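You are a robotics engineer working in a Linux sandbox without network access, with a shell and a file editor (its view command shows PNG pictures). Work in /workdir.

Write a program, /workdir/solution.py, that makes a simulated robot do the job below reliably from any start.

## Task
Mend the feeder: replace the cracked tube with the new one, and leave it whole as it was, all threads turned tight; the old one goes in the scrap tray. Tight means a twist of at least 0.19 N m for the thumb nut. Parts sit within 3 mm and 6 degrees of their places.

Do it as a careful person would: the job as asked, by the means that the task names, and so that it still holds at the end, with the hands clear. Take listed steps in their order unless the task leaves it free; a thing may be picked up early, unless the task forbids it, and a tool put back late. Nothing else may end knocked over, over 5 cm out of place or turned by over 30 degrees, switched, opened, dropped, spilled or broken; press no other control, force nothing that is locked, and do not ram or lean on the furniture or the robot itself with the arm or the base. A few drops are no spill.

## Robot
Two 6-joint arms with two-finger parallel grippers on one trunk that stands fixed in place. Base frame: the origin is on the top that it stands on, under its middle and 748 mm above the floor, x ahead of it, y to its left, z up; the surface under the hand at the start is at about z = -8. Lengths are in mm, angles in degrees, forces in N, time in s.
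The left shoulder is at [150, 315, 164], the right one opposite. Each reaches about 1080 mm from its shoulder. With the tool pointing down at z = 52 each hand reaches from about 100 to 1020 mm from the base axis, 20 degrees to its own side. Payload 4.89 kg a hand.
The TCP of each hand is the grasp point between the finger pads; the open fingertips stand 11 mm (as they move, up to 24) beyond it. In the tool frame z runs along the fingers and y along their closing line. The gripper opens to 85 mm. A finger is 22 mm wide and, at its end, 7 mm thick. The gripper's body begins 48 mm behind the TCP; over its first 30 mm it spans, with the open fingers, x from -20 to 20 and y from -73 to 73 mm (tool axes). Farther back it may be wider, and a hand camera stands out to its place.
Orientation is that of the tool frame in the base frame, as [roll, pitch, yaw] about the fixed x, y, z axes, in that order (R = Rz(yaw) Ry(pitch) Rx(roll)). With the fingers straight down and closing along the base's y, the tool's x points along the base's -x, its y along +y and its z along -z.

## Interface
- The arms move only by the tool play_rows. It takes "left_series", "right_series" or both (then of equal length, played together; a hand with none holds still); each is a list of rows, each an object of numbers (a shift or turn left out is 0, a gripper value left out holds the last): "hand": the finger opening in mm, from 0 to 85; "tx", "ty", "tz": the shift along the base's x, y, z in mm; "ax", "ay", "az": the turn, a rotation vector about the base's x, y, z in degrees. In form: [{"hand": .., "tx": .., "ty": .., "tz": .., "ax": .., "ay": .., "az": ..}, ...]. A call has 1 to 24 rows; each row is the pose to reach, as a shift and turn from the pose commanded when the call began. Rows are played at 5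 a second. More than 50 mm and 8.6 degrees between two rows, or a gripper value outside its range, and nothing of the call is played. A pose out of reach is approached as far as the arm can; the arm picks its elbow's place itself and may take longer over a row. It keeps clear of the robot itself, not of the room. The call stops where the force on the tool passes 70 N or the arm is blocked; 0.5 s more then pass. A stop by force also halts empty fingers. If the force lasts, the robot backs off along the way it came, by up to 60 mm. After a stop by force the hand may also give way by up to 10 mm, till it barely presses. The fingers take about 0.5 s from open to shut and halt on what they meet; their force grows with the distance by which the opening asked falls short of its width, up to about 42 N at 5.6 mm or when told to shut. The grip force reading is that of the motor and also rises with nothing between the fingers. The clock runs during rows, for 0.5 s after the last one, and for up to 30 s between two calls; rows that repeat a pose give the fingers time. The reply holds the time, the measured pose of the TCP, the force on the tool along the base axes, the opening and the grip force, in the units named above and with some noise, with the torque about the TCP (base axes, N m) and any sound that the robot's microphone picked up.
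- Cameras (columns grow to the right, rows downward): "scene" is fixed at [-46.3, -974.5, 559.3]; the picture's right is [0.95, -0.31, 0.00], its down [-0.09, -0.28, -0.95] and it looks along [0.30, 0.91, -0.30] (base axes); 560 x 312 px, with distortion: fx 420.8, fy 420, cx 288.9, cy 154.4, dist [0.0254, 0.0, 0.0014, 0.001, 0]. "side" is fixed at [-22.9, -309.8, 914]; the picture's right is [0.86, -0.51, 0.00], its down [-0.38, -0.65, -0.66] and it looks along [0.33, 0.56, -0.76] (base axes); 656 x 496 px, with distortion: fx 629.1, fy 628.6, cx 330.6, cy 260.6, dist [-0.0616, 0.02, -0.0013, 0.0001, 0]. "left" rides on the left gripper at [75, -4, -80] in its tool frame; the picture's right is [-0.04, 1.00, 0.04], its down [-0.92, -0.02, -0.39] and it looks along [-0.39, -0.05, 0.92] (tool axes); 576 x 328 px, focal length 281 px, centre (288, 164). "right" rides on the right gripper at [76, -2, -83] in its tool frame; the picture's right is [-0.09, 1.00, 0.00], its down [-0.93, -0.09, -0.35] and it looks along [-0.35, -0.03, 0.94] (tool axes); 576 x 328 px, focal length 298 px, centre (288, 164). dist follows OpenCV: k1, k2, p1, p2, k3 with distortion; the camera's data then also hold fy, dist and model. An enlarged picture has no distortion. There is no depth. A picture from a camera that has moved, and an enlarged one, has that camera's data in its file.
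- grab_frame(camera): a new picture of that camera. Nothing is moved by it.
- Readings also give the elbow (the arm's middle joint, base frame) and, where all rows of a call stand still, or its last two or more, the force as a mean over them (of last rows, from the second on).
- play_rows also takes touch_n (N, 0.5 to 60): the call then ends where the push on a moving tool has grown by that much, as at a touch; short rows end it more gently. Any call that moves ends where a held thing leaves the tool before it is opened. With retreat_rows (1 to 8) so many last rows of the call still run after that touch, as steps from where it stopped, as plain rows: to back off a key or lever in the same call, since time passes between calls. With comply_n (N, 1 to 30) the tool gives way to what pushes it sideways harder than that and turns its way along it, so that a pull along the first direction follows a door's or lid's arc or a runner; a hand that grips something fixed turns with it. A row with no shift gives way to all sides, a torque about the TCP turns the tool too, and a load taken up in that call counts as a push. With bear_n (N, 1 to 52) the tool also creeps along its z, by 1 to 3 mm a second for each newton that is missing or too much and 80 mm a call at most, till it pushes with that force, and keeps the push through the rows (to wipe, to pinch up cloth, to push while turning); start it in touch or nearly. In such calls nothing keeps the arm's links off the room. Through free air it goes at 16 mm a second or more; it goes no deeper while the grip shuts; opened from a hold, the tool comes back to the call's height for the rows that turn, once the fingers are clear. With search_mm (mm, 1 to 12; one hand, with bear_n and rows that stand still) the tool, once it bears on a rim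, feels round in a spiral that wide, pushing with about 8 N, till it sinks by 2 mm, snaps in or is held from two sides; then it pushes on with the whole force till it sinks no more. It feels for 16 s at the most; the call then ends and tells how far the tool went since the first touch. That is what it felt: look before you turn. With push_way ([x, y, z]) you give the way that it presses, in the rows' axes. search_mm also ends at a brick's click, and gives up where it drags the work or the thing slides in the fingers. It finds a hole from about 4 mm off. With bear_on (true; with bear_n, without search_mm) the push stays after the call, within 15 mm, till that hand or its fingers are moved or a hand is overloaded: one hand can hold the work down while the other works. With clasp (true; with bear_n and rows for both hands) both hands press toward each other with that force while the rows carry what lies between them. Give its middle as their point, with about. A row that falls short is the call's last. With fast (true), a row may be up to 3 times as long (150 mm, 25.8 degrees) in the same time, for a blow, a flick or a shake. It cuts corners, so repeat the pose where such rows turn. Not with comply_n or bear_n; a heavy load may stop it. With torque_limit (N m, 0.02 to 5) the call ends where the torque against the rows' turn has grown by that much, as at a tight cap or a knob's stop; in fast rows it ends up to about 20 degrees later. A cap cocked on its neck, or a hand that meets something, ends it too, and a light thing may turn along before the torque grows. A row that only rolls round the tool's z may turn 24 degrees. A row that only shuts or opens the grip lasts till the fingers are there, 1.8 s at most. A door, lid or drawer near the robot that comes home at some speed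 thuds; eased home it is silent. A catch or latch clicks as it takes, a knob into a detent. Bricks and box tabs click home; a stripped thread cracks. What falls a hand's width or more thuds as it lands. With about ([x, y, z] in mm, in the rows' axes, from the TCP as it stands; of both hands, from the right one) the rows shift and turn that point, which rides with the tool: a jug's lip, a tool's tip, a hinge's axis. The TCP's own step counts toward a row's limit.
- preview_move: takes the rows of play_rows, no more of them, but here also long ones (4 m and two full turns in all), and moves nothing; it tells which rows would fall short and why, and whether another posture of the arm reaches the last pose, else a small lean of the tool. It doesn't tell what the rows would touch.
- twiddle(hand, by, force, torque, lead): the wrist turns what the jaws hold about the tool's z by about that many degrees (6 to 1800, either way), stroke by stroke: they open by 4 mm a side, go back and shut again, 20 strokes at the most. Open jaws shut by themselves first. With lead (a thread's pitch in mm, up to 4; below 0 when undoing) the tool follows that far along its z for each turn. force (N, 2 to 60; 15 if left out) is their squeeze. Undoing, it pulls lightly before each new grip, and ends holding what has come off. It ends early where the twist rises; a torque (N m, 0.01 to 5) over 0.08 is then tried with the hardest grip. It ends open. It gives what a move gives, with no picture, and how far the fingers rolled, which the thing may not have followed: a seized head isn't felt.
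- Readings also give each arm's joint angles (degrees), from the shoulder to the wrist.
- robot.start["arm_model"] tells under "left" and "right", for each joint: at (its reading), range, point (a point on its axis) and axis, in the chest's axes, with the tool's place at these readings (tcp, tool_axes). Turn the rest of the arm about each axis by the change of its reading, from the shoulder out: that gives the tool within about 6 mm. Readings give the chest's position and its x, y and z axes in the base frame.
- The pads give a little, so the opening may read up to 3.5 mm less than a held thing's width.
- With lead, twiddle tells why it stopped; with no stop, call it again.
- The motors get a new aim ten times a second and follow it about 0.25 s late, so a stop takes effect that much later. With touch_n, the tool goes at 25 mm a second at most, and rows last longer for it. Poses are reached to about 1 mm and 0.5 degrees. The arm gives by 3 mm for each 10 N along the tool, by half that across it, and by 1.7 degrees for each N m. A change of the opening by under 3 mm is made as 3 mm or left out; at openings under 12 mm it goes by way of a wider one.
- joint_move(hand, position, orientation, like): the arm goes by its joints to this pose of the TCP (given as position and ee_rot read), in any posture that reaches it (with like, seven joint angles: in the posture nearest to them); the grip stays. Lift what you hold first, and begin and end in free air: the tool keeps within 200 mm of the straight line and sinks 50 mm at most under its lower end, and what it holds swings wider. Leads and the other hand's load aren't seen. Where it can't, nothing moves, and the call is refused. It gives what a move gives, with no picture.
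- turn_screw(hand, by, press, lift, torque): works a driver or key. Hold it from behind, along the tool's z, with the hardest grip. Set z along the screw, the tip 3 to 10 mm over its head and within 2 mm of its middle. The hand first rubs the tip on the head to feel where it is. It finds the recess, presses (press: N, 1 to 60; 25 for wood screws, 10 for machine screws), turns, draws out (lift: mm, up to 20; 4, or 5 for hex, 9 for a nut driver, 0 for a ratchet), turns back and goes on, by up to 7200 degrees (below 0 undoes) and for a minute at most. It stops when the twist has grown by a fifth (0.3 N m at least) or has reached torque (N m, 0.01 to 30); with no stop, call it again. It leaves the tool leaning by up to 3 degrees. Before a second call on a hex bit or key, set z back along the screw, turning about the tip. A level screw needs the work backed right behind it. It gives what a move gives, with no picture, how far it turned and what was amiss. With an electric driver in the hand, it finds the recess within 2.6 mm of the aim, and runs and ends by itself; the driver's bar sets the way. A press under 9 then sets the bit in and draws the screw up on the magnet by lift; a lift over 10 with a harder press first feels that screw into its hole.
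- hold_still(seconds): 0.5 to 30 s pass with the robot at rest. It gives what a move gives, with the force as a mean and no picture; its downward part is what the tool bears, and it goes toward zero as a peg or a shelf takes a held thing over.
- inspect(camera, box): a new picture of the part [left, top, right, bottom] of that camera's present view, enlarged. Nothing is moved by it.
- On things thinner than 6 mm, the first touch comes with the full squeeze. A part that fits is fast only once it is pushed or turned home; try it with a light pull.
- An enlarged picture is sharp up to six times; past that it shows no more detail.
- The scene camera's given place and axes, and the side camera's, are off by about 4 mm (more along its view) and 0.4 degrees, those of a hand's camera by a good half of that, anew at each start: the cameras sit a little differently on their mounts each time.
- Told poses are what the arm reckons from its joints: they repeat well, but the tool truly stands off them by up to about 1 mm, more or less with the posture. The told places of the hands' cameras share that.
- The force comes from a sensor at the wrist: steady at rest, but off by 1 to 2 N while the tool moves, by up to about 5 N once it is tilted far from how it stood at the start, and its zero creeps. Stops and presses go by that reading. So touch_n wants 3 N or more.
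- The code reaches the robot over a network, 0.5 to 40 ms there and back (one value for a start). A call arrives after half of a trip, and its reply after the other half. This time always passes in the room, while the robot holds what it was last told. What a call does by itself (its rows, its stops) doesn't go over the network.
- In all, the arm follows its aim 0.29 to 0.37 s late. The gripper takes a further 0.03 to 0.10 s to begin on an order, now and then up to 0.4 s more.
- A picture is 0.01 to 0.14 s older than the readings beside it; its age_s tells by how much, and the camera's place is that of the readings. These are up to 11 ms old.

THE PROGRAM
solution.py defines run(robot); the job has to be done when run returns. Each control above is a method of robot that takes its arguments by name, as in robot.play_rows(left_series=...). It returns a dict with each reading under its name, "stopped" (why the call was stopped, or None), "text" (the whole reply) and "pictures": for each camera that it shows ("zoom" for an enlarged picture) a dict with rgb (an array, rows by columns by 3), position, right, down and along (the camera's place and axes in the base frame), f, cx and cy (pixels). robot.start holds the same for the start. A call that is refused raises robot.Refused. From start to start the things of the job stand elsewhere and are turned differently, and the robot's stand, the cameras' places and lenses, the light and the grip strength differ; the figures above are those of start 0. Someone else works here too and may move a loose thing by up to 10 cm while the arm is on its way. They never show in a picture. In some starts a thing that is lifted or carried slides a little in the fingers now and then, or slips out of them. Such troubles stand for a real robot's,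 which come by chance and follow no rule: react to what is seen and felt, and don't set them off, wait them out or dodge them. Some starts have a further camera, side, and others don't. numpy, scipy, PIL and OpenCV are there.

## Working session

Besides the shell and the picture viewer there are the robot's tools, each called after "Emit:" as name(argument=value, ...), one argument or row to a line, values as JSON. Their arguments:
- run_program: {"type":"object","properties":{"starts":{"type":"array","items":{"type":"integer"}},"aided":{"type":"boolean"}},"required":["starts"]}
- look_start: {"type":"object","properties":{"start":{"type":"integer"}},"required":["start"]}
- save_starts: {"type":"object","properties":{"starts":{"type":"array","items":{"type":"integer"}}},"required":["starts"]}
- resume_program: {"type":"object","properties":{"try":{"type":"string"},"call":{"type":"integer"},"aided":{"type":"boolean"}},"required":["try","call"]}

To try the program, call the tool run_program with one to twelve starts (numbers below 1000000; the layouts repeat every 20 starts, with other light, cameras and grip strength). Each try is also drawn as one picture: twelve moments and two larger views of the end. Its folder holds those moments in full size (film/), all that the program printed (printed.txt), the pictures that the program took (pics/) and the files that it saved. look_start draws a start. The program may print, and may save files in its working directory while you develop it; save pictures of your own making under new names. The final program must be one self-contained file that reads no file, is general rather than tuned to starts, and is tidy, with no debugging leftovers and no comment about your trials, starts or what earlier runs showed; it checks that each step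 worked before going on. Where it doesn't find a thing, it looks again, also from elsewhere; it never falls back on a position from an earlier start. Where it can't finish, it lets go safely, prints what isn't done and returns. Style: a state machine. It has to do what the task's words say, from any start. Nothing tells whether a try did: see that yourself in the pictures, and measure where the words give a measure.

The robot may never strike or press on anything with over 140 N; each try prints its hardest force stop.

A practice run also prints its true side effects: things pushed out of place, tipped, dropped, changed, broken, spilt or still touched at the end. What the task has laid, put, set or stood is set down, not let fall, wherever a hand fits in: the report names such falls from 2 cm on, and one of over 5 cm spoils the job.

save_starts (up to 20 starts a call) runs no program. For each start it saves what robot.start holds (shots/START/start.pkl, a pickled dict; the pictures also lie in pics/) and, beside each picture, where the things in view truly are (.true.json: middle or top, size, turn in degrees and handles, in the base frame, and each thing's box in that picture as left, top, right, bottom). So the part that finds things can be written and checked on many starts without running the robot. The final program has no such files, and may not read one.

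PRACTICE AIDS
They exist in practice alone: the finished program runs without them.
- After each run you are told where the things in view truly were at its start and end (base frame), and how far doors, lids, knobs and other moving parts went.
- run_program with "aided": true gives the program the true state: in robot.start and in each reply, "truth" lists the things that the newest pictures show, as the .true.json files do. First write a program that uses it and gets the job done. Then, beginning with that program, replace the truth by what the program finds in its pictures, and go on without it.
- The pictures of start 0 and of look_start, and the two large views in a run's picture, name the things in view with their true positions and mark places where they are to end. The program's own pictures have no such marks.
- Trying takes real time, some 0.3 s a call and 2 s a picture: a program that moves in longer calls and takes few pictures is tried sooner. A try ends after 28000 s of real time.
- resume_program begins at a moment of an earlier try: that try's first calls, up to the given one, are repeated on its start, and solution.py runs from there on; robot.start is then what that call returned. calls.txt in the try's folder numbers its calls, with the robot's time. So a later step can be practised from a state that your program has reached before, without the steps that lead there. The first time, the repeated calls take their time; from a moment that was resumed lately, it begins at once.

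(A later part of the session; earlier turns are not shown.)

Emit:
run_program(
  starts=[114,115,116,117,118,119,120,121,122,123,124,125],
)

```text
start 114: the program ran to its end; ended at 602 s after 395 calls; force stops 0; side effects: none; picture: runs/031_start114/film.png
truly, at the start (base frame, mm): feeder dish middle [319.0, 84.0, 86.0], turned -74.0 degrees; new tube middle [251.0, -93.0, 23.0], turned 100.0 degrees; perch collar middle [319.0, 84.0, 77.0], turned -74.0 degrees; short tube middle [319.0, 84.0, 103.0], turned -74.0 degrees; feeder roof middle [319.0, 84.0, 147.0], turned -74.0 degrees; thumb nut middle [319.0, 84.0, 183.0], turned -74.0 degrees; cracked tube middle [319.0, 84.0, 41.0], turned -74.0 degrees; scrap tray top [337.0, 336.0, -4.0], turned -74.0 degrees; bird seed carton middle [626.0, 619.0, 89.0], turned -98.0 degrees; leaflet middle [599.0, 157.0, 135.0], turned -82.0 degrees
truly, at the end (base frame, mm): feeder dish middle [318.0, 84.0, 86.0], turned -74.0 degrees; new tube middle [318.0, 83.0, 41.0], turned 25.0 degrees; perch collar middle [319.0, 83.0, 77.0], turned -75.0 degrees; short tube middle [319.0, 83.0, 103.0], turned -74.0 degrees; feeder roof middle [318.0, 83.0, 146.0], turned -74.0 degrees; thumb nut middle [318.0, 84.0, 183.0], turned 7.0 degrees; cracked tube middle [336.0, 336.0, 27.0], turned -74.0 degrees; scrap tray top [337.0, 336.0, -4.0], turned -74.0 degrees
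Done: the feeder is mended, and its nut is tight at 0.34 N m

start 115: the program ran to its end; ended at 649 s after 437 calls; force stops 0; side effects: none; picture: runs/031_start115/film.png
truly, at the start (base frame, mm): feeder dish middle [302.0, 149.0, 78.0], turned -73.0 degrees; new tube middle [229.0, -25.0, 20.0], turned 68.0 degrees; perch collar middle [302.0, 149.0, 69.0], turned -73.0 degrees; short tube middle [302.0, 149.0, 94.0], turned -73.0 degrees; feeder roof middle [302.0, 149.0, 133.0], turned -73.0 degrees; thumb nut middle [302.0, 149.0, 167.0], turned -73.0 degrees; cracked tube middle [302.0, 149.0, 37.0], turned -73.0 degrees; scrap tray top [318.0, 486.0, -4.0], turned -104.0 degrees; bird seed carton middle [564.0, 654.0, 78.0], turned -19.0 degrees; leaflet middle [572.0, 164.0, 128.0], turned -92.0 degrees; scrap tray middle [318.0, 486.0, 6.0], turned -104.0 degrees
truly, at the end (base frame, mm): feeder dish middle [301.0, 149.0, 78.0], turned -74.0 degrees; new tube middle [302.0, 149.0, 37.0], turned -7.0 degrees; perch collar middle [301.0, 149.0, 69.0], turned -72.0 degrees; short tube middle [302.0, 149.0, 94.0], turned -73.0 degrees; feeder roof middle [302.0, 149.0, 133.0], turned -73.0 degrees; thumb nut middle [301.0, 149.0, 167.0], turned -163.0 degrees; cracked tube middle [318.0, 480.0, 24.0], turned -73.0 degrees; scrap tray top [318.0, 486.0, -4.0], turned -104.0 degrees
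Done: the feeder is mended, and its nut is tight at 0.31 N m

start 116: the program ran to its end; ended at 659 s after 430 calls; force stops 0; side effects: none; picture: runs/031_start116/film.png
truly, at the start (base frame, mm): feeder dish middle [277.0, 120.0, 94.0], turned -112.0 degrees; new tube middle [258.0, -85.0, 31.0], turned 97.0 degrees; perch collar middle [277.0, 120.0, 85.0], turned -112.0 degrees; short tube middle [277.0, 120.0, 112.0], turned -112.0 degrees; feeder roof middle [277.0, 120.0, 155.0], turned -112.0 degrees; thumb nut middle [277.0, 120.0, 193.0], turned -112.0 degrees; cracked tube middle [277.0, 120.0, 49.0], turned -112.0 degrees; scrap tray top [294.0, 405.0, 4.0], turned -73.0 degrees; scrap tray middle [294.0, 405.0, 14.0], turned -73.0 degrees; leaflet middle [568.0, 197.0, 136.0], turned -84.0 degrees; bird seed carton middle [566.0, 656.0, 94.0], turned -100.0 degrees
truly, at the end (base frame, mm): feeder dish middle [276.0, 120.0, 94.0], turned -112.0 degrees; new tube middle [276.0, 120.0, 49.0], turned 164.0 degrees; perch collar middle [276.0, 119.0, 85.0], turned -113.0 degrees; short tube middle [276.0, 119.0, 112.0], turned -115.0 degrees; feeder roof middle [276.0, 119.0, 155.0], turned -113.0 degrees; thumb nut middle [276.0, 120.0, 192.0], turned -115.0 degrees; cracked tube middle [295.0, 407.0, 35.0], turned -113.0 degrees; scrap tray top [294.0, 405.0, 4.0], turned -73.0 degrees
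Done: the feeder is mended, and its nut is tight at 0.34 N m

start 117: the program ran to its end; ended at 729 s after 463 calls; force stops 0; side effects: none; picture: runs/031_start117/film.png
truly, at the start (base frame, mm): feeder dish middle [251.0, -163.0, 87.0], turned -27.0 degrees; new tube middle [92.0, -212.0, 25.0], turned -126.0 degrees; perch collar middle [251.0, -163.0, 78.0], turned -27.0 degrees; short tube middle [251.0, -163.0, 103.0], turned -27.0 degrees; feeder roof middle [251.0, -163.0, 145.0], turned -27.0 degrees; thumb nut middle [251.0, -163.0, 181.0], turned -27.0 degrees; cracked tube middle [251.0, -163.0, 43.0], turned -27.0 degrees; scrap tray top [357.0, 131.0, 0.0], turned -74.0 degrees; leaflet middle [570.0, -223.0, 127.0], turned -84.0 degrees
truly, at the end (base frame, mm): feeder dish middle [250.0, -163.0, 87.0], turned -27.0 degrees; new tube middle [250.0, -164.0, 43.0], turned -154.0 degrees; perch collar middle [250.0, -163.0, 78.0], turned -28.0 degrees; short tube middle [250.0, -163.0, 103.0], turned -26.0 degrees; feeder roof middle [250.0, -163.0, 145.0], turned -27.0 degrees; thumb nut middle [250.0, -163.0, 181.0], turned 145.0 degrees; cracked tube middle [354.0, 130.0, 29.0], turned -27.0 degrees; scrap tray top [357.0, 131.0, 0.0], turned -74.0 degrees
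put_aside: the part slipped out of the fingers
Done: the feeder is mended, and its nut is tight at 0.32 N m

start 118: the program ran to its end; ended at 786 s after 575 calls; force stops 0; side effects: none; picture: runs/031_start118/film.png
truly, at the start (base frame, mm): feeder dish middle [218.0, 151.0, 91.0], turned -101.0 degrees; new tube middle [210.0, -50.0, 26.0], turned 38.0 degrees; perch collar middle [218.0, 151.0, 81.0], turned -101.0 degrees; short tube middle [218.0, 151.0, 109.0], turned -101.0 degrees; feeder roof middle [218.0, 151.0, 153.0], turned -101.0 degrees; thumb nut middle [218.0, 151.0, 190.0], turned -101.0 degrees; cracked tube middle [218.0, 151.0, 45.0], turned -101.0 degrees; scrap tray top [284.0, 377.0, -2.0], turned -81.0 degrees; leaflet middle [517.0, 161.0, 131.0], turned -87.0 degrees; bird seed carton middle [563.0, 525.0, 58.0], turned 148.0 degrees
truly, at the end (base frame, mm): feeder dish middle [218.0, 151.0, 91.0], turned -101.0 degrees; new tube middle [218.0, 151.0, 45.0], turned 63.0 degrees; perch collar middle [218.0, 152.0, 81.0], turned -100.0 degrees; short tube middle [218.0, 152.0, 108.0], turned -101.0 degrees; feeder roof middle [218.0, 151.0, 152.0], turned -76.0 degrees; thumb nut middle [218.0, 151.0, 190.0], turned 4.0 degrees; cracked tube middle [284.0, 371.0, 30.0], turned -103.0 degrees; scrap tray top [284.0, 377.0, -2.0], turned -81.0 degrees
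mount: the part slipped out of the fingers
Done: the feeder is mended, and its nut is tight at 0.28 N m

start 119: the program ran to its end; ended at 775 s after 487 calls; force stops 0; side effects: none; picture: runs/031_start119/film.png
truly, at the start (base frame, mm): feeder dish middle [298.0, -19.0, 83.0], turned -82.0 degrees; new tube middle [352.0, -344.0, 24.0], turned 67.0 degrees; perch collar middle [298.0, -19.0, 75.0], turned -82.0 degrees; short tube middle [298.0, -19.0, 100.0], turned -82.0 degrees; feeder roof middle [298.0, -19.0, 140.0], turned -82.0 degrees; thumb nut middle [298.0, -19.0, 175.0], turned -82.0 degrees; cracked tube middle [298.0, -19.0, 41.0], turned -82.0 degrees; scrap tray top [252.0, 199.0, -1.0], turned -83.0 degrees; leaflet middle [551.0, -142.0, 138.0], turned -84.0 degrees; bird seed carton middle [542.0, 383.0, 85.0], turned -34.0 degrees
truly, at the end (base frame, mm): feeder dish middle [298.0, -19.0, 83.0], turned -82.0 degrees; new tube middle [299.0, -19.0, 41.0], turned -8.0 degrees; perch collar middle [298.0, -19.0, 75.0], turned 98.0 degrees; short tube middle [298.0, -19.0, 100.0], turned -83.0 degrees; feeder roof middle [298.0, -19.0, 140.0], turned -86.0 degrees; thumb nut middle [298.0, -19.0, 175.0], turned -92.0 degrees; cracked tube middle [253.0, 199.0, 28.0], turned -53.0 degrees; scrap tray top [252.0, 199.0, -1.0], turned -83.0 degrees
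put_aside: the part slipped out of the fingers
pick: the hand met something on its way to the collar
Done: the feeder is mended, and its nut is tight at 0.31 N m

start 120: the program ran to its end; ended at 720 s after 480 calls; force stops 0; side effects: none; picture: runs/031_start120/film.png
truly, at the start (base frame, mm): feeder dish middle [209.0, 158.0, 77.0], turned -110.0 degrees; new tube middle [308.0, -21.0, 20.0], turned 160.0 degrees; perch collar middle [209.0, 158.0, 69.0], turned -110.0 degrees; short tube middle [209.0, 158.0, 93.0], turned -110.0 degrees; feeder roof middle [209.0, 158.0, 132.0], turned -110.0 degrees; thumb nut middle [209.0, 158.0, 166.0], turned -110.0 degrees; cracked tube middle [209.0, 158.0, 36.0], turned -110.0 degrees; leaflet middle [489.0, 49.0, 122.0], turned -77.0 degrees; bird seed carton middle [477.0, 613.0, 80.0], turned -46.0 degrees
truly, at the end (base frame, mm): feeder dish middle [206.0, 160.0, 77.0], turned -111.0 degrees; new tube middle [207.0, 159.0, 36.0], turned -131.0 degrees; perch collar middle [207.0, 160.0, 69.0], turned -110.0 degrees; short tube middle [206.0, 160.0, 93.0], turned -109.0 degrees; feeder roof middle [207.0, 160.0, 132.0], turned -113.0 degrees; thumb nut middle [206.0, 160.0, 166.0], turned -60.0 degrees; cracked tube middle [229.0, 364.0, 24.0], turned -109.0 degrees; scrap tray top [229.0, 362.0, -4.0], turned -82.0 degrees
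pick: the hand met something on its way to the collar
Done: the feeder is mended, and its nut is tight at 0.34 N m

start 121: the program ran to its end; ended at 815 s after 573 calls; force stops 0; side effects: none; picture: runs/031_start121/film.png
truly, at the start (base frame, mm): feeder dish middle [215.0, 56.0, 77.0], turned -78.0 degrees; new tube middle [372.0, 28.0, 20.0], turned 136.0 degrees; perch collar middle [215.0, 56.0, 69.0], turned -78.0 degrees; short tube middle [215.0, 56.0, 93.0], turned -78.0 degrees; feeder roof middle [215.0, 56.0, 132.0], turned -78.0 degrees; thumb nut middle [215.0, 56.0, 166.0], turned -78.0 degrees; cracked tube middle [215.0, 56.0, 36.0], turned -78.0 degrees; scrap tray top [336.0, 388.0, -5.0], turned -113.0 degrees; bird seed carton middle [621.0, 558.0, 87.0], turned -30.0 degrees; leaflet middle [554.0, 138.0, 121.0], turned -94.0 degrees; scrap tray middle [336.0, 388.0, 5.0], turned -113.0 degrees
truly, at the end (base frame, mm): feeder dish middle [214.0, 57.0, 77.0], turned -78.0 degrees; new tube middle [215.0, 57.0, 36.0], turned 59.0 degrees; perch collar middle [214.0, 57.0, 69.0], turned -77.0 degrees; short tube middle [214.0, 56.0, 93.0], turned -77.0 degrees; feeder roof middle [214.0, 56.0, 132.0], turned -78.0 degrees; thumb nut middle [214.0, 57.0, 166.0], turned -156.0 degrees; cracked tube middle [339.0, 385.0, 23.0], turned -78.0 degrees; scrap tray top [336.0, 388.0, -5.0], turned -113.0 degrees
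mount: the collar does not go down to its seat
Done: the feeder is mended, and its nut is tight at 0.34 N m

start 122: the program ran to its end; ended at 653 s after 454 calls; force stops 0; side effects: none; picture: runs/031_start122/film.png
truly, at the start (base frame, mm): feeder dish middle [188.0, 71.0, 83.0], turned -66.0 degrees; new tube middle [95.0, -111.0, 26.0], turned -108.0 degrees; perch collar middle [188.0, 71.0, 75.0], turned -66.0 degrees; short tube middle [188.0, 71.0, 99.0], turned -66.0 degrees; feeder roof middle [188.0, 71.0, 138.0], turned -66.0 degrees; thumb nut middle [188.0, 71.0, 172.0], turned -66.0 degrees; cracked tube middle [188.0, 71.0, 42.0], turned -66.0 degrees; scrap tray top [231.0, 313.0, 2.0], turned -85.0 degrees; bird seed carton middle [509.0, 544.0, 58.0], turned -33.0 degrees; leaflet middle [498.0, -67.0, 130.0], turned -85.0 degrees; scrap tray middle [231.0, 313.0, 12.0], turned -85.0 degrees
truly, at the end (base frame, mm): feeder dish middle [187.0, 73.0, 83.0], turned -65.0 degrees; new tube middle [188.0, 72.0, 42.0], turned -114.0 degrees; perch collar middle [187.0, 73.0, 75.0], turned -65.0 degrees; short tube middle [187.0, 73.0, 99.0], turned -65.0 degrees; feeder roof middle [187.0, 73.0, 138.0], turned -65.0 degrees; thumb nut middle [187.0, 73.0, 172.0], turned -28.0 degrees; cracked tube middle [232.0, 310.0, 30.0], turned -64.0 degrees; scrap tray top [231.0, 313.0, 2.0], turned -85.0 degrees
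Done: the feeder is mended, and its nut is tight at 0.24 N m

start 123: the program ran to its end; ended at 735 s after 481 calls; force stops 0; side effects: none; picture: runs/031_start123/film.png
truly, at the start (base frame, mm): feeder dish middle [349.0, -131.0, 87.0], turned -58.0 degrees; new tube middle [390.0, -275.0, 28.0], turned 86.0 degrees; perch collar middle [349.0, -131.0, 79.0], turned -58.0 degrees; short tube middle [349.0, -131.0, 103.0], turned -58.0 degrees; feeder roof middle [349.0, -131.0, 143.0], turned -58.0 degrees; thumb nut middle [349.0, -131.0, 178.0], turned -58.0 degrees; cracked tube middle [349.0, -131.0, 46.0], turned -58.0 degrees; scrap tray top [347.0, 152.0, 4.0], turned -83.0 degrees; leaflet middle [600.0, -175.0, 139.0], turned -100.0 degrees; bird seed carton middle [637.0, 333.0, 93.0], turned -109.0 degrees; scrap tray middle [347.0, 152.0, 13.0], turned -83.0 degrees
truly, at the end (base frame, mm): feeder dish middle [349.0, -132.0, 87.0], turned -58.0 degrees; new tube middle [349.0, -131.0, 46.0], turned 88.0 degrees; perch collar middle [349.0, -131.0, 79.0], turned -56.0 degrees; short tube middle [348.0, -131.0, 103.0], turned -57.0 degrees; feeder roof middle [349.0, -131.0, 143.0], turned -57.0 degrees; thumb nut middle [349.0, -132.0, 178.0], turned 177.0 degrees; cracked tube middle [349.0, 151.0, 32.0], turned -58.0 degrees; scrap tray top [347.0, 152.0, 4.0], turned -83.0 degrees
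pick: the fingers did not close on the nut
Done: the feeder is mended, and its nut is tight at 0.28 N m

start 124: the program ran to its end; ended at 633 s after 416 calls; force stops 0; side effects: none; picture: runs/031_start124/film.png
truly, at the start (base frame, mm): feeder dish middle [233.0, 80.0, 92.0], turned -97.0 degrees; new tube middle [269.0, -98.0, 29.0], turned -154.0 degrees; perch collar middle [233.0, 80.0, 83.0], turned -97.0 degrees; short tube middle [233.0, 80.0, 109.0], turned -97.0 degrees; feeder roof middle [233.0, 80.0, 152.0], turned -97.0 degrees; thumb nut middle [233.0, 80.0, 189.0], turned -97.0 degrees; cracked tube middle [233.0, 80.0, 48.0], turned -97.0 degrees; scrap tray top [362.0, 292.0, 3.0], turned -90.0 degrees; leaflet middle [522.0, -90.0, 131.0], turned -94.0 degrees; scrap tray middle [362.0, 292.0, 13.0], turned -90.0 degrees; bird seed carton middle [697.0, 491.0, 86.0], turned -85.0 degrees
truly, at the end (base frame, mm): feeder dish middle [233.0, 80.0, 92.0], turned -98.0 degrees; new tube middle [234.0, 80.0, 48.0], turned -161.0 degrees; perch collar middle [232.0, 80.0, 83.0], turned -97.0 degrees; short tube middle [233.0, 80.0, 109.0], turned -97.0 degrees; feeder roof middle [233.0, 80.0, 152.0], turned -97.0 degrees; thumb nut middle [233.0, 80.0, 188.0], turned -56.0 degrees; cracked tube middle [361.0, 296.0, 33.0], turned -98.0 degrees; scrap tray top [362.0, 292.0, 3.0], turned -90.0 degrees
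Done: the feeder is mended, and its nut is tight at 0.33 N m

start 125: the program ran to its end; ended at 606 s after 394 calls; force stops 0; side effects: none; picture: runs/031_start125/film.png
truly, at the start (base frame, mm): feeder dish middle [303.0, -107.0, 86.0], turned -17.0 degrees; new tube middle [273.0, -274.0, 22.0], turned -50.0 degrees; perch collar middle [303.0, -107.0, 77.0], turned -17.0 degrees; short tube middle [303.0, -107.0, 103.0], turned -17.0 degrees; feeder roof middle [303.0, -107.0, 146.0], turned -17.0 degrees; thumb nut middle [303.0, -107.0, 183.0], turned -17.0 degrees; cracked tube middle [303.0, -107.0, 41.0], turned -17.0 degrees; scrap tray top [247.0, 201.0, -5.0], turned -65.0 degrees; leaflet middle [567.0, 29.0, 131.0], turned -80.0 degrees
truly, at the end (base frame, mm): feeder dish middle [303.0, -107.0, 86.0], turned -17.0 degrees; new tube middle [302.0, -106.0, 40.0], turned -68.0 degrees; perch collar middle [303.0, -106.0, 76.0], turned -19.0 degrees; short tube middle [303.0, -106.0, 103.0], turned -18.0 degrees; feeder roof middle [303.0, -106.0, 146.0], turned -18.0 degrees; thumb nut middle [303.0, -107.0, 183.0], turned -20.0 degrees; cracked tube middle [247.0, 201.0, 26.0], turned -17.0 degrees; scrap tray top [247.0, 201.0, -5.0], turned -65.0 degrees
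Done: the feeder is mended, and its nut is tight at 0.30 N m
```

```bash
cd /workdir; wc -l dev/src/*; grep -n "collar" solution.py | head -80
```

```text
   84 dev/src/a_head.py
  243 dev/src/b_shapes.py
  345 dev/src/c_vision.py
  227 dev/src/e_arm.py
  206 dev/src/f_plan.py
  171 dev/src/g_scout.py
  616 dev/src/h_job.py
 1892 total
135:    "collar": Shape(60, 20.4, walls=((19.9, 0, 19.9, 5.5), (25.8, 5.5, 25.8, 14.9), (19.9, 14.9, 19.9, 20.4)),
155:FOUND_ORDER = ("dish", "cracked tube", "collar", "short tube", "ring", "roof", "nut")
156:MENDED_ORDER = ("dish", "new tube", "collar", "short tube", "ring", "roof", "nut")
1379:        if "collar" not in self.handled:
1380:            rest = replace(feeder, parts=tuple(name for name in feeder.parts if name != "collar"))
1382:                         key=lambda turned: support(views, turned.seat_of("collar"), [rest]))
```

View /workdir/runs/031_start119/film.png

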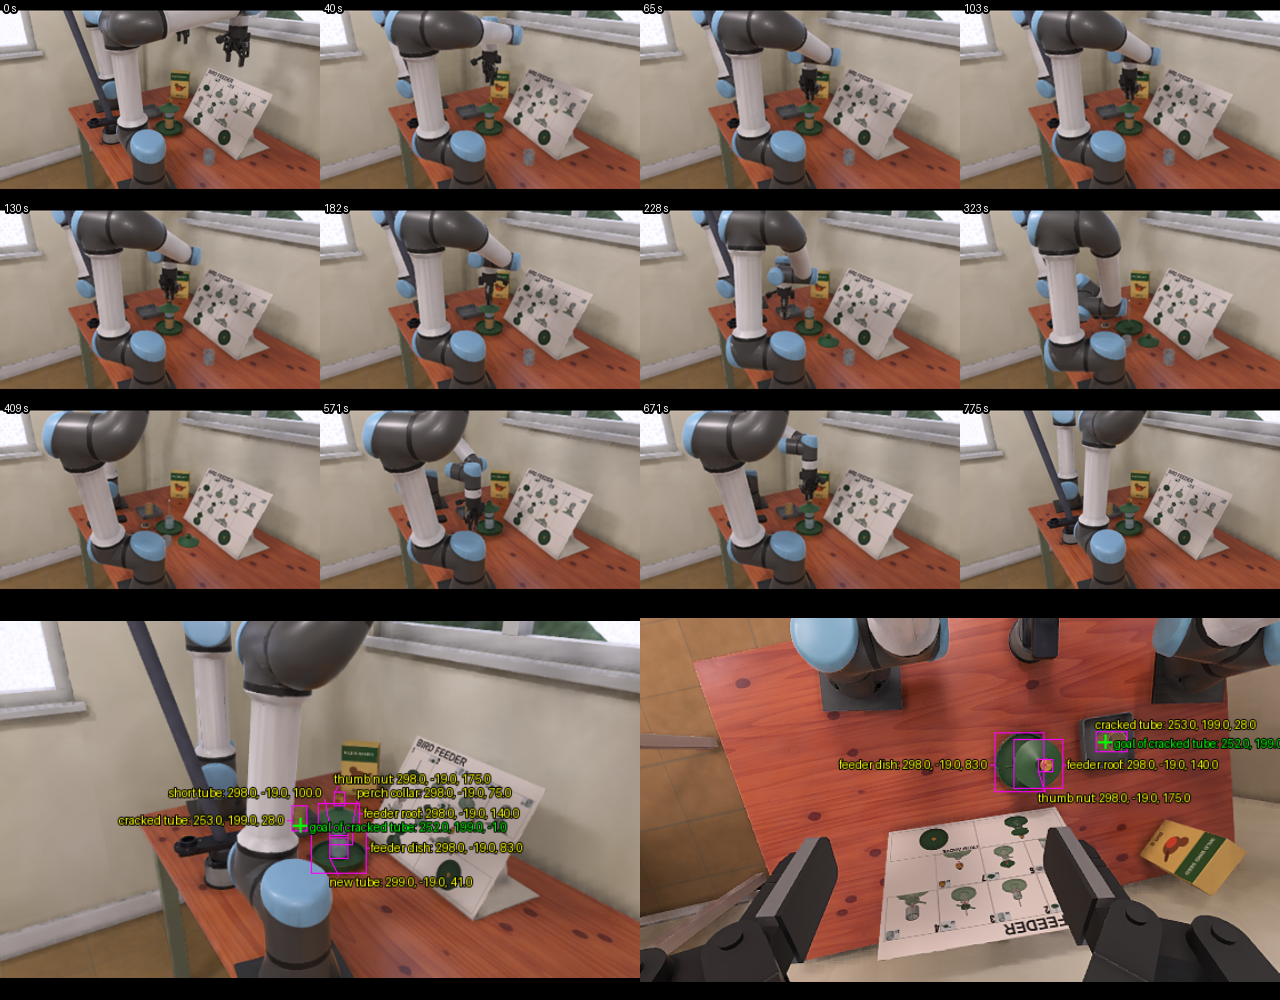

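```bash
cd /workdir && sed -n 85,175p solution.py; ls runs/031_start119 runs/031_start119/pics | head -100
```

```text
# -------------------------------------------------------------------- shapes

@dataclass(frozen=True)
class Shape:
    """A thing at scale 1, measured along its axis from its foot."""
    radius: float       # the room that it takes
    height: float
    walls: tuple = ()   # cone frusta (lower radius, lower z, upper radius, upper z)
    panes: tuple = ()   # the same, but clear
    rims: tuple = ()    # circular edges (radius, z)
    bars: tuple = ()    # level rods along its x (from, to, radius, z)
    lines: tuple = ()   # straight edges (from, to)
    hoops: tuple = ()   # further bulk to keep off (inner radius, outer radius, lower z, upper z)
    tint: str = ""
    clarity: float = 1.0  # how distinct its edges are in pictures
    period: int = 0     # the turn after which it looks the same; 0 if it is round
    leans: tuple = (0,)  # the leans of its axis at which it can come to rest
    reversible: bool = False  # whether it is the same upside down
    eye: float = 0.0    # height of the middle of an eye on its top
    seat: float = 0.0   # height of its foot over the table in the whole feeder
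    width: float = 0.0  # diameter where it is gripped
    grip: float = 0.0   # height of the fingers' lowest point in that grip
    tilt: float = 0.0   # lean of the tool that keeps the palm off the rod


def tube_shape(height, seat, grip, clear):
    side = ((23, 0, 23, height),)
    return Shape(23.6, height, walls=() if clear else side, panes=side if clear else (),
                 rims=((23, 0), (23, height)), clarity=0.8 if clear else 1.0, leans=(0, 90), reversible=True,
                 seat=seat, width=46.6, grip=grip, tilt=45)


def loop(*corners):
    return tuple(zip(corners, corners[1:] + corners[:1]))


def square(half, z):
    return loop((half, half, z), (-half, half, z), (-half, -half, z), (half, -half, z))


def knob(x, radius, z):
    return loop(*((x, radius * y, z + radius * up) for y, up, _ in heading(np.arange(0, 360, 36.0))))


SHAPES = {
    "dish": Shape(72.5, 170.5, walls=((71, 0, 71, 5), (25.5, 5, 25.5, 16), (2.9, 21, 2.9, 169.3)),
                  rims=((72, 20.7), (68.1, 20.7), (25.5, 16)), hoops=((0, 68, 0, 10), (68, 72.5, 0, 21)),
                  tint="green"),
    "cracked tube": tube_shape(56.2, seat=16.3, grip=25, clear=False),
    "new tube": tube_shape(56.2, seat=16.3, grip=25, clear=True),
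    "collar": Shape(60, 20.4, walls=((19.9, 0, 19.9, 5.5), (25.8, 5.5, 25.8, 14.9), (19.9, 14.9, 19.9, 20.4)),
                    rims=((19.7, 0.3), (25.8, 5.5), (25.8, 14.9), (16.4, 20.4)),
                    bars=((27, 58, 2.7, 10.1), (-58, -27, 2.7, 10.1)),
                    lines=knob(59.3, 4, 10.1) + knob(-59.3, 4, 10.1),
                    tint="green", period=180, leans=(0, 90), reversible=True,
                    seat=66.6, width=51.6, grip=3, tilt=45),
    "short tube": tube_shape(39.2, seat=81.5, grip=12, clear=True),
    "ring": Shape(26, 13, walls=((19.9, 0, 19.9, 5.6), (25.9, 5.6, 25.9, 13)),
                  rims=((25.9, 5.6), (25.9, 13), (16.4, 13), (7, 13), (19.7, 0), (16.4, 0), (7, 0)),
                  leans=(0, 90, 180), seat=115.2, width=51.6, grip=3.5),
    "roof": Shape(52, 38.9, walls=((52, 0, 52, 2.1), (52, 2.1, 11.9, 21.5), (11.9, 21.5, 11.9, 38.4)),
                  rims=((52, 0.2), (52, 2.1), (11.9, 21.5), (11.8, 38.3), (3.3, 38.8)),
                  tint="green", leans=(0, 137), seat=120.8, width=23.8, grip=24),
    "nut": Shape(12, 28, walls=((12, 0, 12, 14),), rims=((11.95, 0), (11.95, 14)),
                 hoops=((0, 8, 14, 28),), leans=(0, 90, 127), eye=22, seat=159.7, width=24, grip=3.5),
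    "tray": Shape(80, 27, lines=square(61, 27) + square(57, 27),
                  hoops=((0, 63, 0, 4), (50, 63, 0, 32)), tint="dark", clarity=0.85, period=90),
    "leaflet": Shape(210, 262, tint="pale",
                     lines=loop((0, 207, 2), (0, -207, 2), (147, -207, 262), (147, 207, 262))),
}
FOUND_ORDER = ("dish", "cracked tube", "collar", "short tube", "ring", "roof", "nut")
MENDED_ORDER = ("dish", "new tube", "collar", "short tube", "ring", "roof", "nut")


@lru_cache(maxsize=None)
def piled(names):
    """The shape of these parts of the feeder, each at its seat."""
    parts = [SHAPES[name] for name in names]
    heights = {"walls": (0, 1, 0, 1), "panes": (0, 1, 0, 1), "rims": (0, 1),
               "bars": (0, 0, 0, 1), "hoops": (0, 0, 1, 1)}
    fields = {field: tuple(tuple(np.add(item, np.multiply(where, part.seat)))
                           for part in parts for item in getattr(part, field))
              for field, where in heights.items()}
    return Shape(SHAPES["dish"].radius, max((part.seat + part.height for part in parts), default=0),
                 tint="green", **fields)


@dataclass(frozen=True, eq=False)
class Body:
    """A thing with its foot's place, its axes (as columns) and its scale."""
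    name: str
runs/031_start119:
calls.txt
film
film.png
pics
printed.txt
solution.py

runs/031_start119/pics:
000_left.json
000_left.png
000_right.json
000_right.png
000_scene.json
000_scene.png
000_side.json
000_side.png
006_zoom.json
006_zoom.png
007_zoom.json
007_zoom.png
008_right.json
008_right.png
009_left.json
009_left.png
010_zoom.json
010_zoom.png
012_zoom.json
012_zoom.png
013_zoom.json
013_zoom.png
014_zoom.json
014_zoom.png
015_zoom.json
015_zoom.png
018_zoom.json
018_zoom.png
020_zoom.json
020_zoom.png
023_zoom.json
023_zoom.png
026_zoom.json
026_zoom.png
029_zoom.json
029_zoom.png
034_zoom.json
034_zoom.png
120_zoom.json
120_zoom.png
128_zoom.json
128_zoom.png
142_zoom.json
142_zoom.png
143_zoom.json
143_zoom.png
144_zoom.json
144_zoom.png
145_zoom.json
145_zoom.png
146_zoom.json
146_zoom.png
147_zoom.json
147_zoom.png
148_zoom.json
148_zoom.png
149_zoom.json
149_zoom.png
151_zoom.json
151_zoom.png
156_zoom.json
156_zoom.png
164_zoom.json
164_zoom.png
172_zoom.json
172_zoom.png
181_zoom.json
181_zoom.png
188_zoom.json
188_zoom.png
196_zoom.json
196_zoom.png
204_zoom.json
204_zoom.png
212_zoom.json
212_zoom.png
213_zoom.json
213_zoom.png
221_zoom.json
221_zoom.png
224_zoom.json
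224_zoom.png
232_zoom.json
232_zoom.png
233_zoom.json
233_zoom.png
238_zoom.json
238_zoom.png
242_zoom.json
242_zoom.png
247_zoom.json
```

```bash
cd /workdir && cat dev/src/h_job.py | sed -n 1,330p
```

```text
# ------------------------------------------------------------- state machine

THREAD_PITCH = 1.0
THREAD_START = 166.6  # height of the nut's foot where it meets the thread, at scale 1
SNUG, LOOSE, BARELY_TIGHT, TIGHT, MOST_TWIST = 0.08, 0.13, 0.22, 0.27, 0.36
PRESS, HARD_PRESS = 5.0, 9.0  # on the nut, to keep the feeder from turning along
PECKS = [np.zeros(3)] + sorted(level_shifts(5.3, 1.3), key=lambda shift: np.hypot(shift[0] / 1.8, shift[1]))[:27]
STATIONS = ((-90, 0, 290), (-45, 40, 150), (45, 40, 150), (90, 0, 290))  # yaw, tilt and height by the feeder
MOST_STEPS, MOST_TROUBLES, MOST_REPEATS = 400, 16, 4


class Job:
    """Each state is a method that does one step, checks it and returns the next state."""

    def __init__(self, robot):
        self.robot = robot
        self.arms = [Arm(robot, side) for side in ("right", "left")]
        self.room = Room(self.arms)
        self.things = self.room.things
        self.scout = Scout(self.room)
        self.arm = None          # the arm at work; the other one is parked
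        self.name = None         # the part that is being handled
        self.errand = None       # the state that delivers it
        self.plan = None
        self.held = None         # the part in the tool frame, while it is in the fingers
        self.lost = set()        # the things that have to be found again
        self.handled = set()     # the parts that have been gripped so far
        self.tightness = 0.0     # the twist with which the nut was turned tight at its seat
        self.reviewed = False    # whether nothing was handled since the last look over the table

    def run(self):
        state, troubles = self.start, []
        for _ in range(MOST_STEPS):
            try:
                state = state()
            except (Trouble, self.robot.Refused) as trouble:
                print(f"{state.__name__}: {trouble}")
                troubles.append((self.name, str(trouble)))
                hopeless = len(troubles) >= MOST_TROUBLES or troubles.count(troubles[-1]) >= MOST_REPEATS
                state = self.give_up if hopeless else self.recover
            if not state:
                return
        self.give_up()

    # States that look and decide.

    def start(self):
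        """Raise both hands to where their cameras see the whole table."""
        for arm in self.arms:
            arm.move(at_height(arm.pose, max(arm.pose[2], 430)) - [25, 0, 0, 0, 0])
        self.scout.man_lookouts()
        self.things.clear()
        self.scout.discover()
        self.arm = min(self.arms, key=lambda arm: level_distance(arm.base, self.feeder.at))
        return self.choose

    def review(self):
        """Check from above that all things are where they should be, and find those that are not."""
        rod = self.feeder.at
        self.look_from_above()
        self.lost.discard("feeder")
        self.scout.follow_feeder(filter(self.belongs_on_top, self.lost))
        self.scout.align_cameras()
        for thing in self.room.others("feeder", "leaflet"):
            if thing.name not in self.lost and not self.scout.in_place(thing.name):
                self.lost.add(thing.name)
        for name in sorted(self.lost, key=lambda name: (-SHAPES[name].radius, name)):
            last_seen = self.things[name].middle
            covered = any(level_distance(part.middle, last_seen) < part.shape.radius * part.scale
                          for part in self.fallen if part.name not in self.lost)
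            if not covered and not (level_distance(last_seen, rod) < 45 and self.found_on_rod(name)):
                self.look_from_above()
                self.scout.find_again(name)
            self.lost.remove(name)
        self.reviewed = True
        return self.choose

    def choose(self):
        """Decide which part goes where next, and plan how."""
        if self.lost:
            return self.review
        self.attach()
        for self.name, self.errand in self.errands():
            if not self.errand:
                return self.finish if self.reviewed else self.review
            if self.name in self.feeder.parts:
                self.detach()
            if self.make_plan() or self.plan_detour() or self.plan_clearing():
                first = self.aim if self.errand == self.mount else self.pick
                return first if self.arm.calibrated else self.calibrate
        raise Trouble(f"neither arm has room to move the {self.name}")

    def calibrate(self):
        """Look at the feeder from several sides to learn how the hand's camera really sits."""
        self.attach()
        self.withdraw()
        arm, feeder = self.arm, self.feeder
        views = [self.scout.view(arm, feeder.hull(15)), *self.circle_feeder(STATIONS)]
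        _, feeder = best_match(views, [feeder], grid(span(8, 2), span(8, 2), span(12, 2)), 2)
        feeder, (mount,) = register(views, [0] * len(views), feeder, (10, 8, 6, 4, 2.5, 1.5))
        if min(support([view], feeder) for view in views) < 0.5:
            raise Trouble("the pictures of the feeder do not agree")
        if "collar" not in self.handled:
            rest = replace(feeder, parts=tuple(name for name in feeder.parts if name != "collar"))
            feeder = max((feeder.moved(rotation=spin * UP) for spin in span(90, 1.5)),
                         key=lambda turned: support(views, turned.seat_of("collar"), [rest]))
        arm.mount, arm.calibrated = mount, True
        self.things.update({name: thing.moved((feeder.at[2] - self.room.table) * UP)
                            for name, thing in self.things.items()})
        self.things.update({name: replace(thing, scale=feeder.scale)
                            for name, thing in self.things.items() if thing.shape.width})
        self.things["feeder"], self.room.table = feeder, feeder.at[2]
        return self.choose

    def aim(self):
        """With the hand still empty, see the rod from where the next part will come."""
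        plan = self.plan
        pose = standing_poses(self.part, plan.grip[None], plan.place, plan.yaw - plan.grip[3])[0]
        self.scout.travel(self.arm, backed_off(pose), opening(self.part))
        self.inspect_feeder()
        self.attach()
        return self.pick if self.belongs_on_top(self.name) else self.choose

    def finish(self):
        print(f"Done: the feeder is mended, and its nut is tight at {self.tightness:.2f} N m")

    # States that move a part.

    def pick(self):
        """Look at the part from close by, then grip it."""
        arm, planned = self.arm, self.plan.grip
        seated = self.seated(self.part)
        turning = self.name == "nut" and self.on_rod(self.part)
        if turning:
            way = 1 if self.errand == self.screw else -1
            planned[3] += way * arm.roll_left(planned, way)
        self.scout.travel(arm, backed_off(planned), opening(self.part))
        for reach in (12, 40):
            view = self.scout.view(arm, self.part.hull(reach + 10))
            sureness, part = sight(view, self.part, self.room.others(self.name), reach)
            if sureness > SURE:
                break
        else:
            self.lost.add(self.name)
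            raise Trouble(f"the {self.name} is not where it was")
        shifted = planned + np.r_[part.middle - self.part.middle, 0, 0]
        self.things[self.name] = part
        if seated:
            self.centre_feeder(part)
        grips = arm.unwound(grip_poses(part, any_tilt=True))
        grip = grips[np.abs(grips - shifted).sum(1).argmin()]
        grip[3] = planned[3] if turning else grip[3]
        if np.abs(grip - planned).max() > 10:
            return self.choose
        self.reach_for(grip)
        following = (self.lift if not turning else self.screw if self.errand == self.screw
                     else self.loosen if seated else self.unscrew)
        self.take_hold(part, HARD_GRIP if following == self.loosen else GRIP)
        return following

    def lift(self):
        """Raise the part off the rod or the table."""
        arm = self.arm
        start, borne = arm.pose, min(arm.load[2], 0)
        if not arm.feel(raised(start, 8), 4, 10):
            top = self.rod_top + 16 if self.on_rod(self.part) else self.room.table + 33
            arm.move(raised(arm.pose, max(top - self.part.bottom, 0)), 12)
            if arm.load[2] > borne - 7:
                return self.errand
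        arm.feel(start)
        self.release()
        raise Trouble(f"the {self.name} is stuck")

    def put_aside(self):
        self.carry_over(self.plan.place + STAND_OFF * UP)
        self.set_down(self.plan.place)
        return self.choose

    def scrap(self):
        self.carry_over(self.plan.place + STAND_OFF * UP)
        self.confirm("tray")
        self.set_down(self.plan.place)
        return self.choose

    def mount(self):
        """Lower the part over the rod; where it catches, try a little aside or as the rod pushes it."""
        arm, seat = self.arm, self.feeder.seat_of(self.name).at
        if self.name == "nut":
            self.plan.yaw += arm.roll_left(np.r_[seat + 40 * UP, self.plan.yaw, 0], 1)
        self.carry_over(np.r_[seat[:2], self.rod_top + 18])
        self.confirm("feeder")
        entry = seat[2] + 6 if "tube" in self.name else self.rod_top
        home = self.feeder.point(THREAD_START)[2] if self.name == "nut" else seat[2]
        arm.zero()
        for peck in PECKS:
            self.gauge()
            spot = seat + turn(arm.pose[3] * UP) @ peck
            arm.feel(self.pose_for(np.r_[spot[:2], min(entry + 8, self.part.at[2])]))
            push = arm.load * [1, 1, 0]
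            if self.part.at[2] < entry and np.linalg.norm(push) > 2.5:
                arm.bear()
                arm.nudge(0.7 * unit(push))
                spot = seat = np.r_[self.part.at[:2], seat[2]]
            if arm.feel(self.pose_for(spot - 6 * UP), 3) and -3.5 < self.part.at[2] - home < 2.5:
                return self.screw if self.name == "nut" else self.leave_mounted
            arm.move(raised(arm.pose, 7))
        raise Trouble(f"the {self.name} does not go down to its seat")

    def leave_mounted(self):
        """Let the part go and see how it sits."""
        self.release()
        self.things[self.name] = self.feeder.seat_of(self.name)
        self.attach()
        self.inspect_feeder()
        return self.turn_true if 2.5 < abs(self.skew(self.part)) < 15 else self.choose

    def turn_true(self):
        """Grip the mounted part again as it was held, and turn it to the yaw that it had at first."""
        self.reach_for(backed_off(self.arm.pose, -STAND_OFF))
        self.take_hold(self.part)
        self.arm.roll(self.skew(self.part), self.part.at)
        return self.leave_mounted

    # States that turn the nut.

    def loosen(self):
        """Undo the nut by short strokes until it turns freely."""
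        arm, twists = self.arm, []
        while len(twists) < 3 or np.abs(twists[-3:]).max() > LOOSE:
            if len(twists) == 30:
                raise Trouble("the nut does not come loose")
            if self.slid_down_nut:
                self.regrip(-1, HARD_GRIP)
            arm.bear(HARD_PRESS)
            twists.append(self.turn_nut(6))
            if len(twists) > 12:
                arm.calibrated = False  # the feeder may have turned along
        return self.unscrew

    def unscrew(self):
        """Run the loose nut off the thread."""
        arm = self.arm
        for _ in range(16):
            if not self.threaded():
                return self.lift
            if arm.roll_left(arm.pose, 1) < 90:
                self.regrip(-1)
            self.turn_nut(arm.roll_left(arm.pose, 1))
        raise Trouble("the nut does not come off")

    def screw(self):
        """Run the nut down until it is snug: by whole strokes at first, by short ones near the roof."""
        arm, misses = self.arm, 0
        seat = self.feeder.seat_of("nut").at
        for _ in range(200):
            room, near = arm.roll_left(arm.pose, -1), self.part.at[2] < seat[2] + 2.5
            if room > 70:
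                arm.bear(PRESS)
                twist = self.turn_nut(-20) if near else self.turn_nut(-room, torque_limit=2 * SNUG)
                if twist > SNUG:
                    return self.tighten
            elif self.threaded():
                self.regrip(1)
            elif misses < 2:
                misses += 1
                self.turn_nut(arm.roll_left(arm.pose, 1))
            else:
                raise Trouble("the nut does not take the thread")
        raise Trouble("the nut does not run down")

    def tighten(self):
        """Turn the snug nut tight; a scant twist is tried again with a new grip and a new zero."""
        for press, wanted, next_grip in ((PRESS, TIGHT, HARD_GRIP), *[(HARD_PRESS, BARELY_TIGHT, GRIP)] * 2):
            twist = self.wind_up(press)
            if twist >= wanted:
                self.release()
                self.centre_feeder(self.part)
                self.tightness = twist if self.seated(self.part) else 0.0
                return self.choose
            self.regrip(1, next_grip)
            if twist < LOOSE:
                return self.screw
        raise Trouble("the nut does not get tight")

    # States after a trouble.

    def recover(self):
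        """Free the hand, then look the table over."""
        if not self.arm:
            return self.start
        if self.plan:
            self.room.failed_grips.append(self.plan.grip)
        self.free_hand()
        return self.review

    def give_up(self):
        """Leave the hands empty and clear, and tell what is not done."""
        for step in (self.free_hand, self.lower_in_place, self.withdraw) if self.arm else ():
            try:
                step()
            except (Trouble, self.robot.Refused) as trouble:
                print(f"{step.__name__}: {trouble}")
        parts = self.feeder.parts if "feeder" in self.things else FOUND_ORDER
        undone = [f"the {name} is not mounted" for name in MENDED_ORDER if name not in parts]
        undone += ["the cracked tube is not in the tray"] * (not self.scrapped or "cracked tube" in self.lost)
        undone += ["the nut has not been tightened"] * (not self.tightness)
        print("Not done:", "; ".join(undone or ["the last check"]))

    # What the states share.

    @property
    def feeder(self):
        return self.things["feeder"]

    @property
    def part(self):
        return self.held.riding_on(self.arm.tcp, self.arm.axes) if self.held else self.things[self.name]

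    @property
    def rod_top(self):
        return self.feeder.point(SHAPES["dish"].height)[2]

    @property
    def slid_down_nut(self):
        """Whether the pads have crept so far down the nut that they are about to touch the roof."""
        return self.part.at[2] < self.feeder.seat_of("nut").at[2] - 2.5

    @property
    def fallen(self):
        """The loose parts of the mended feeder that do not stand upright on the table."""
```

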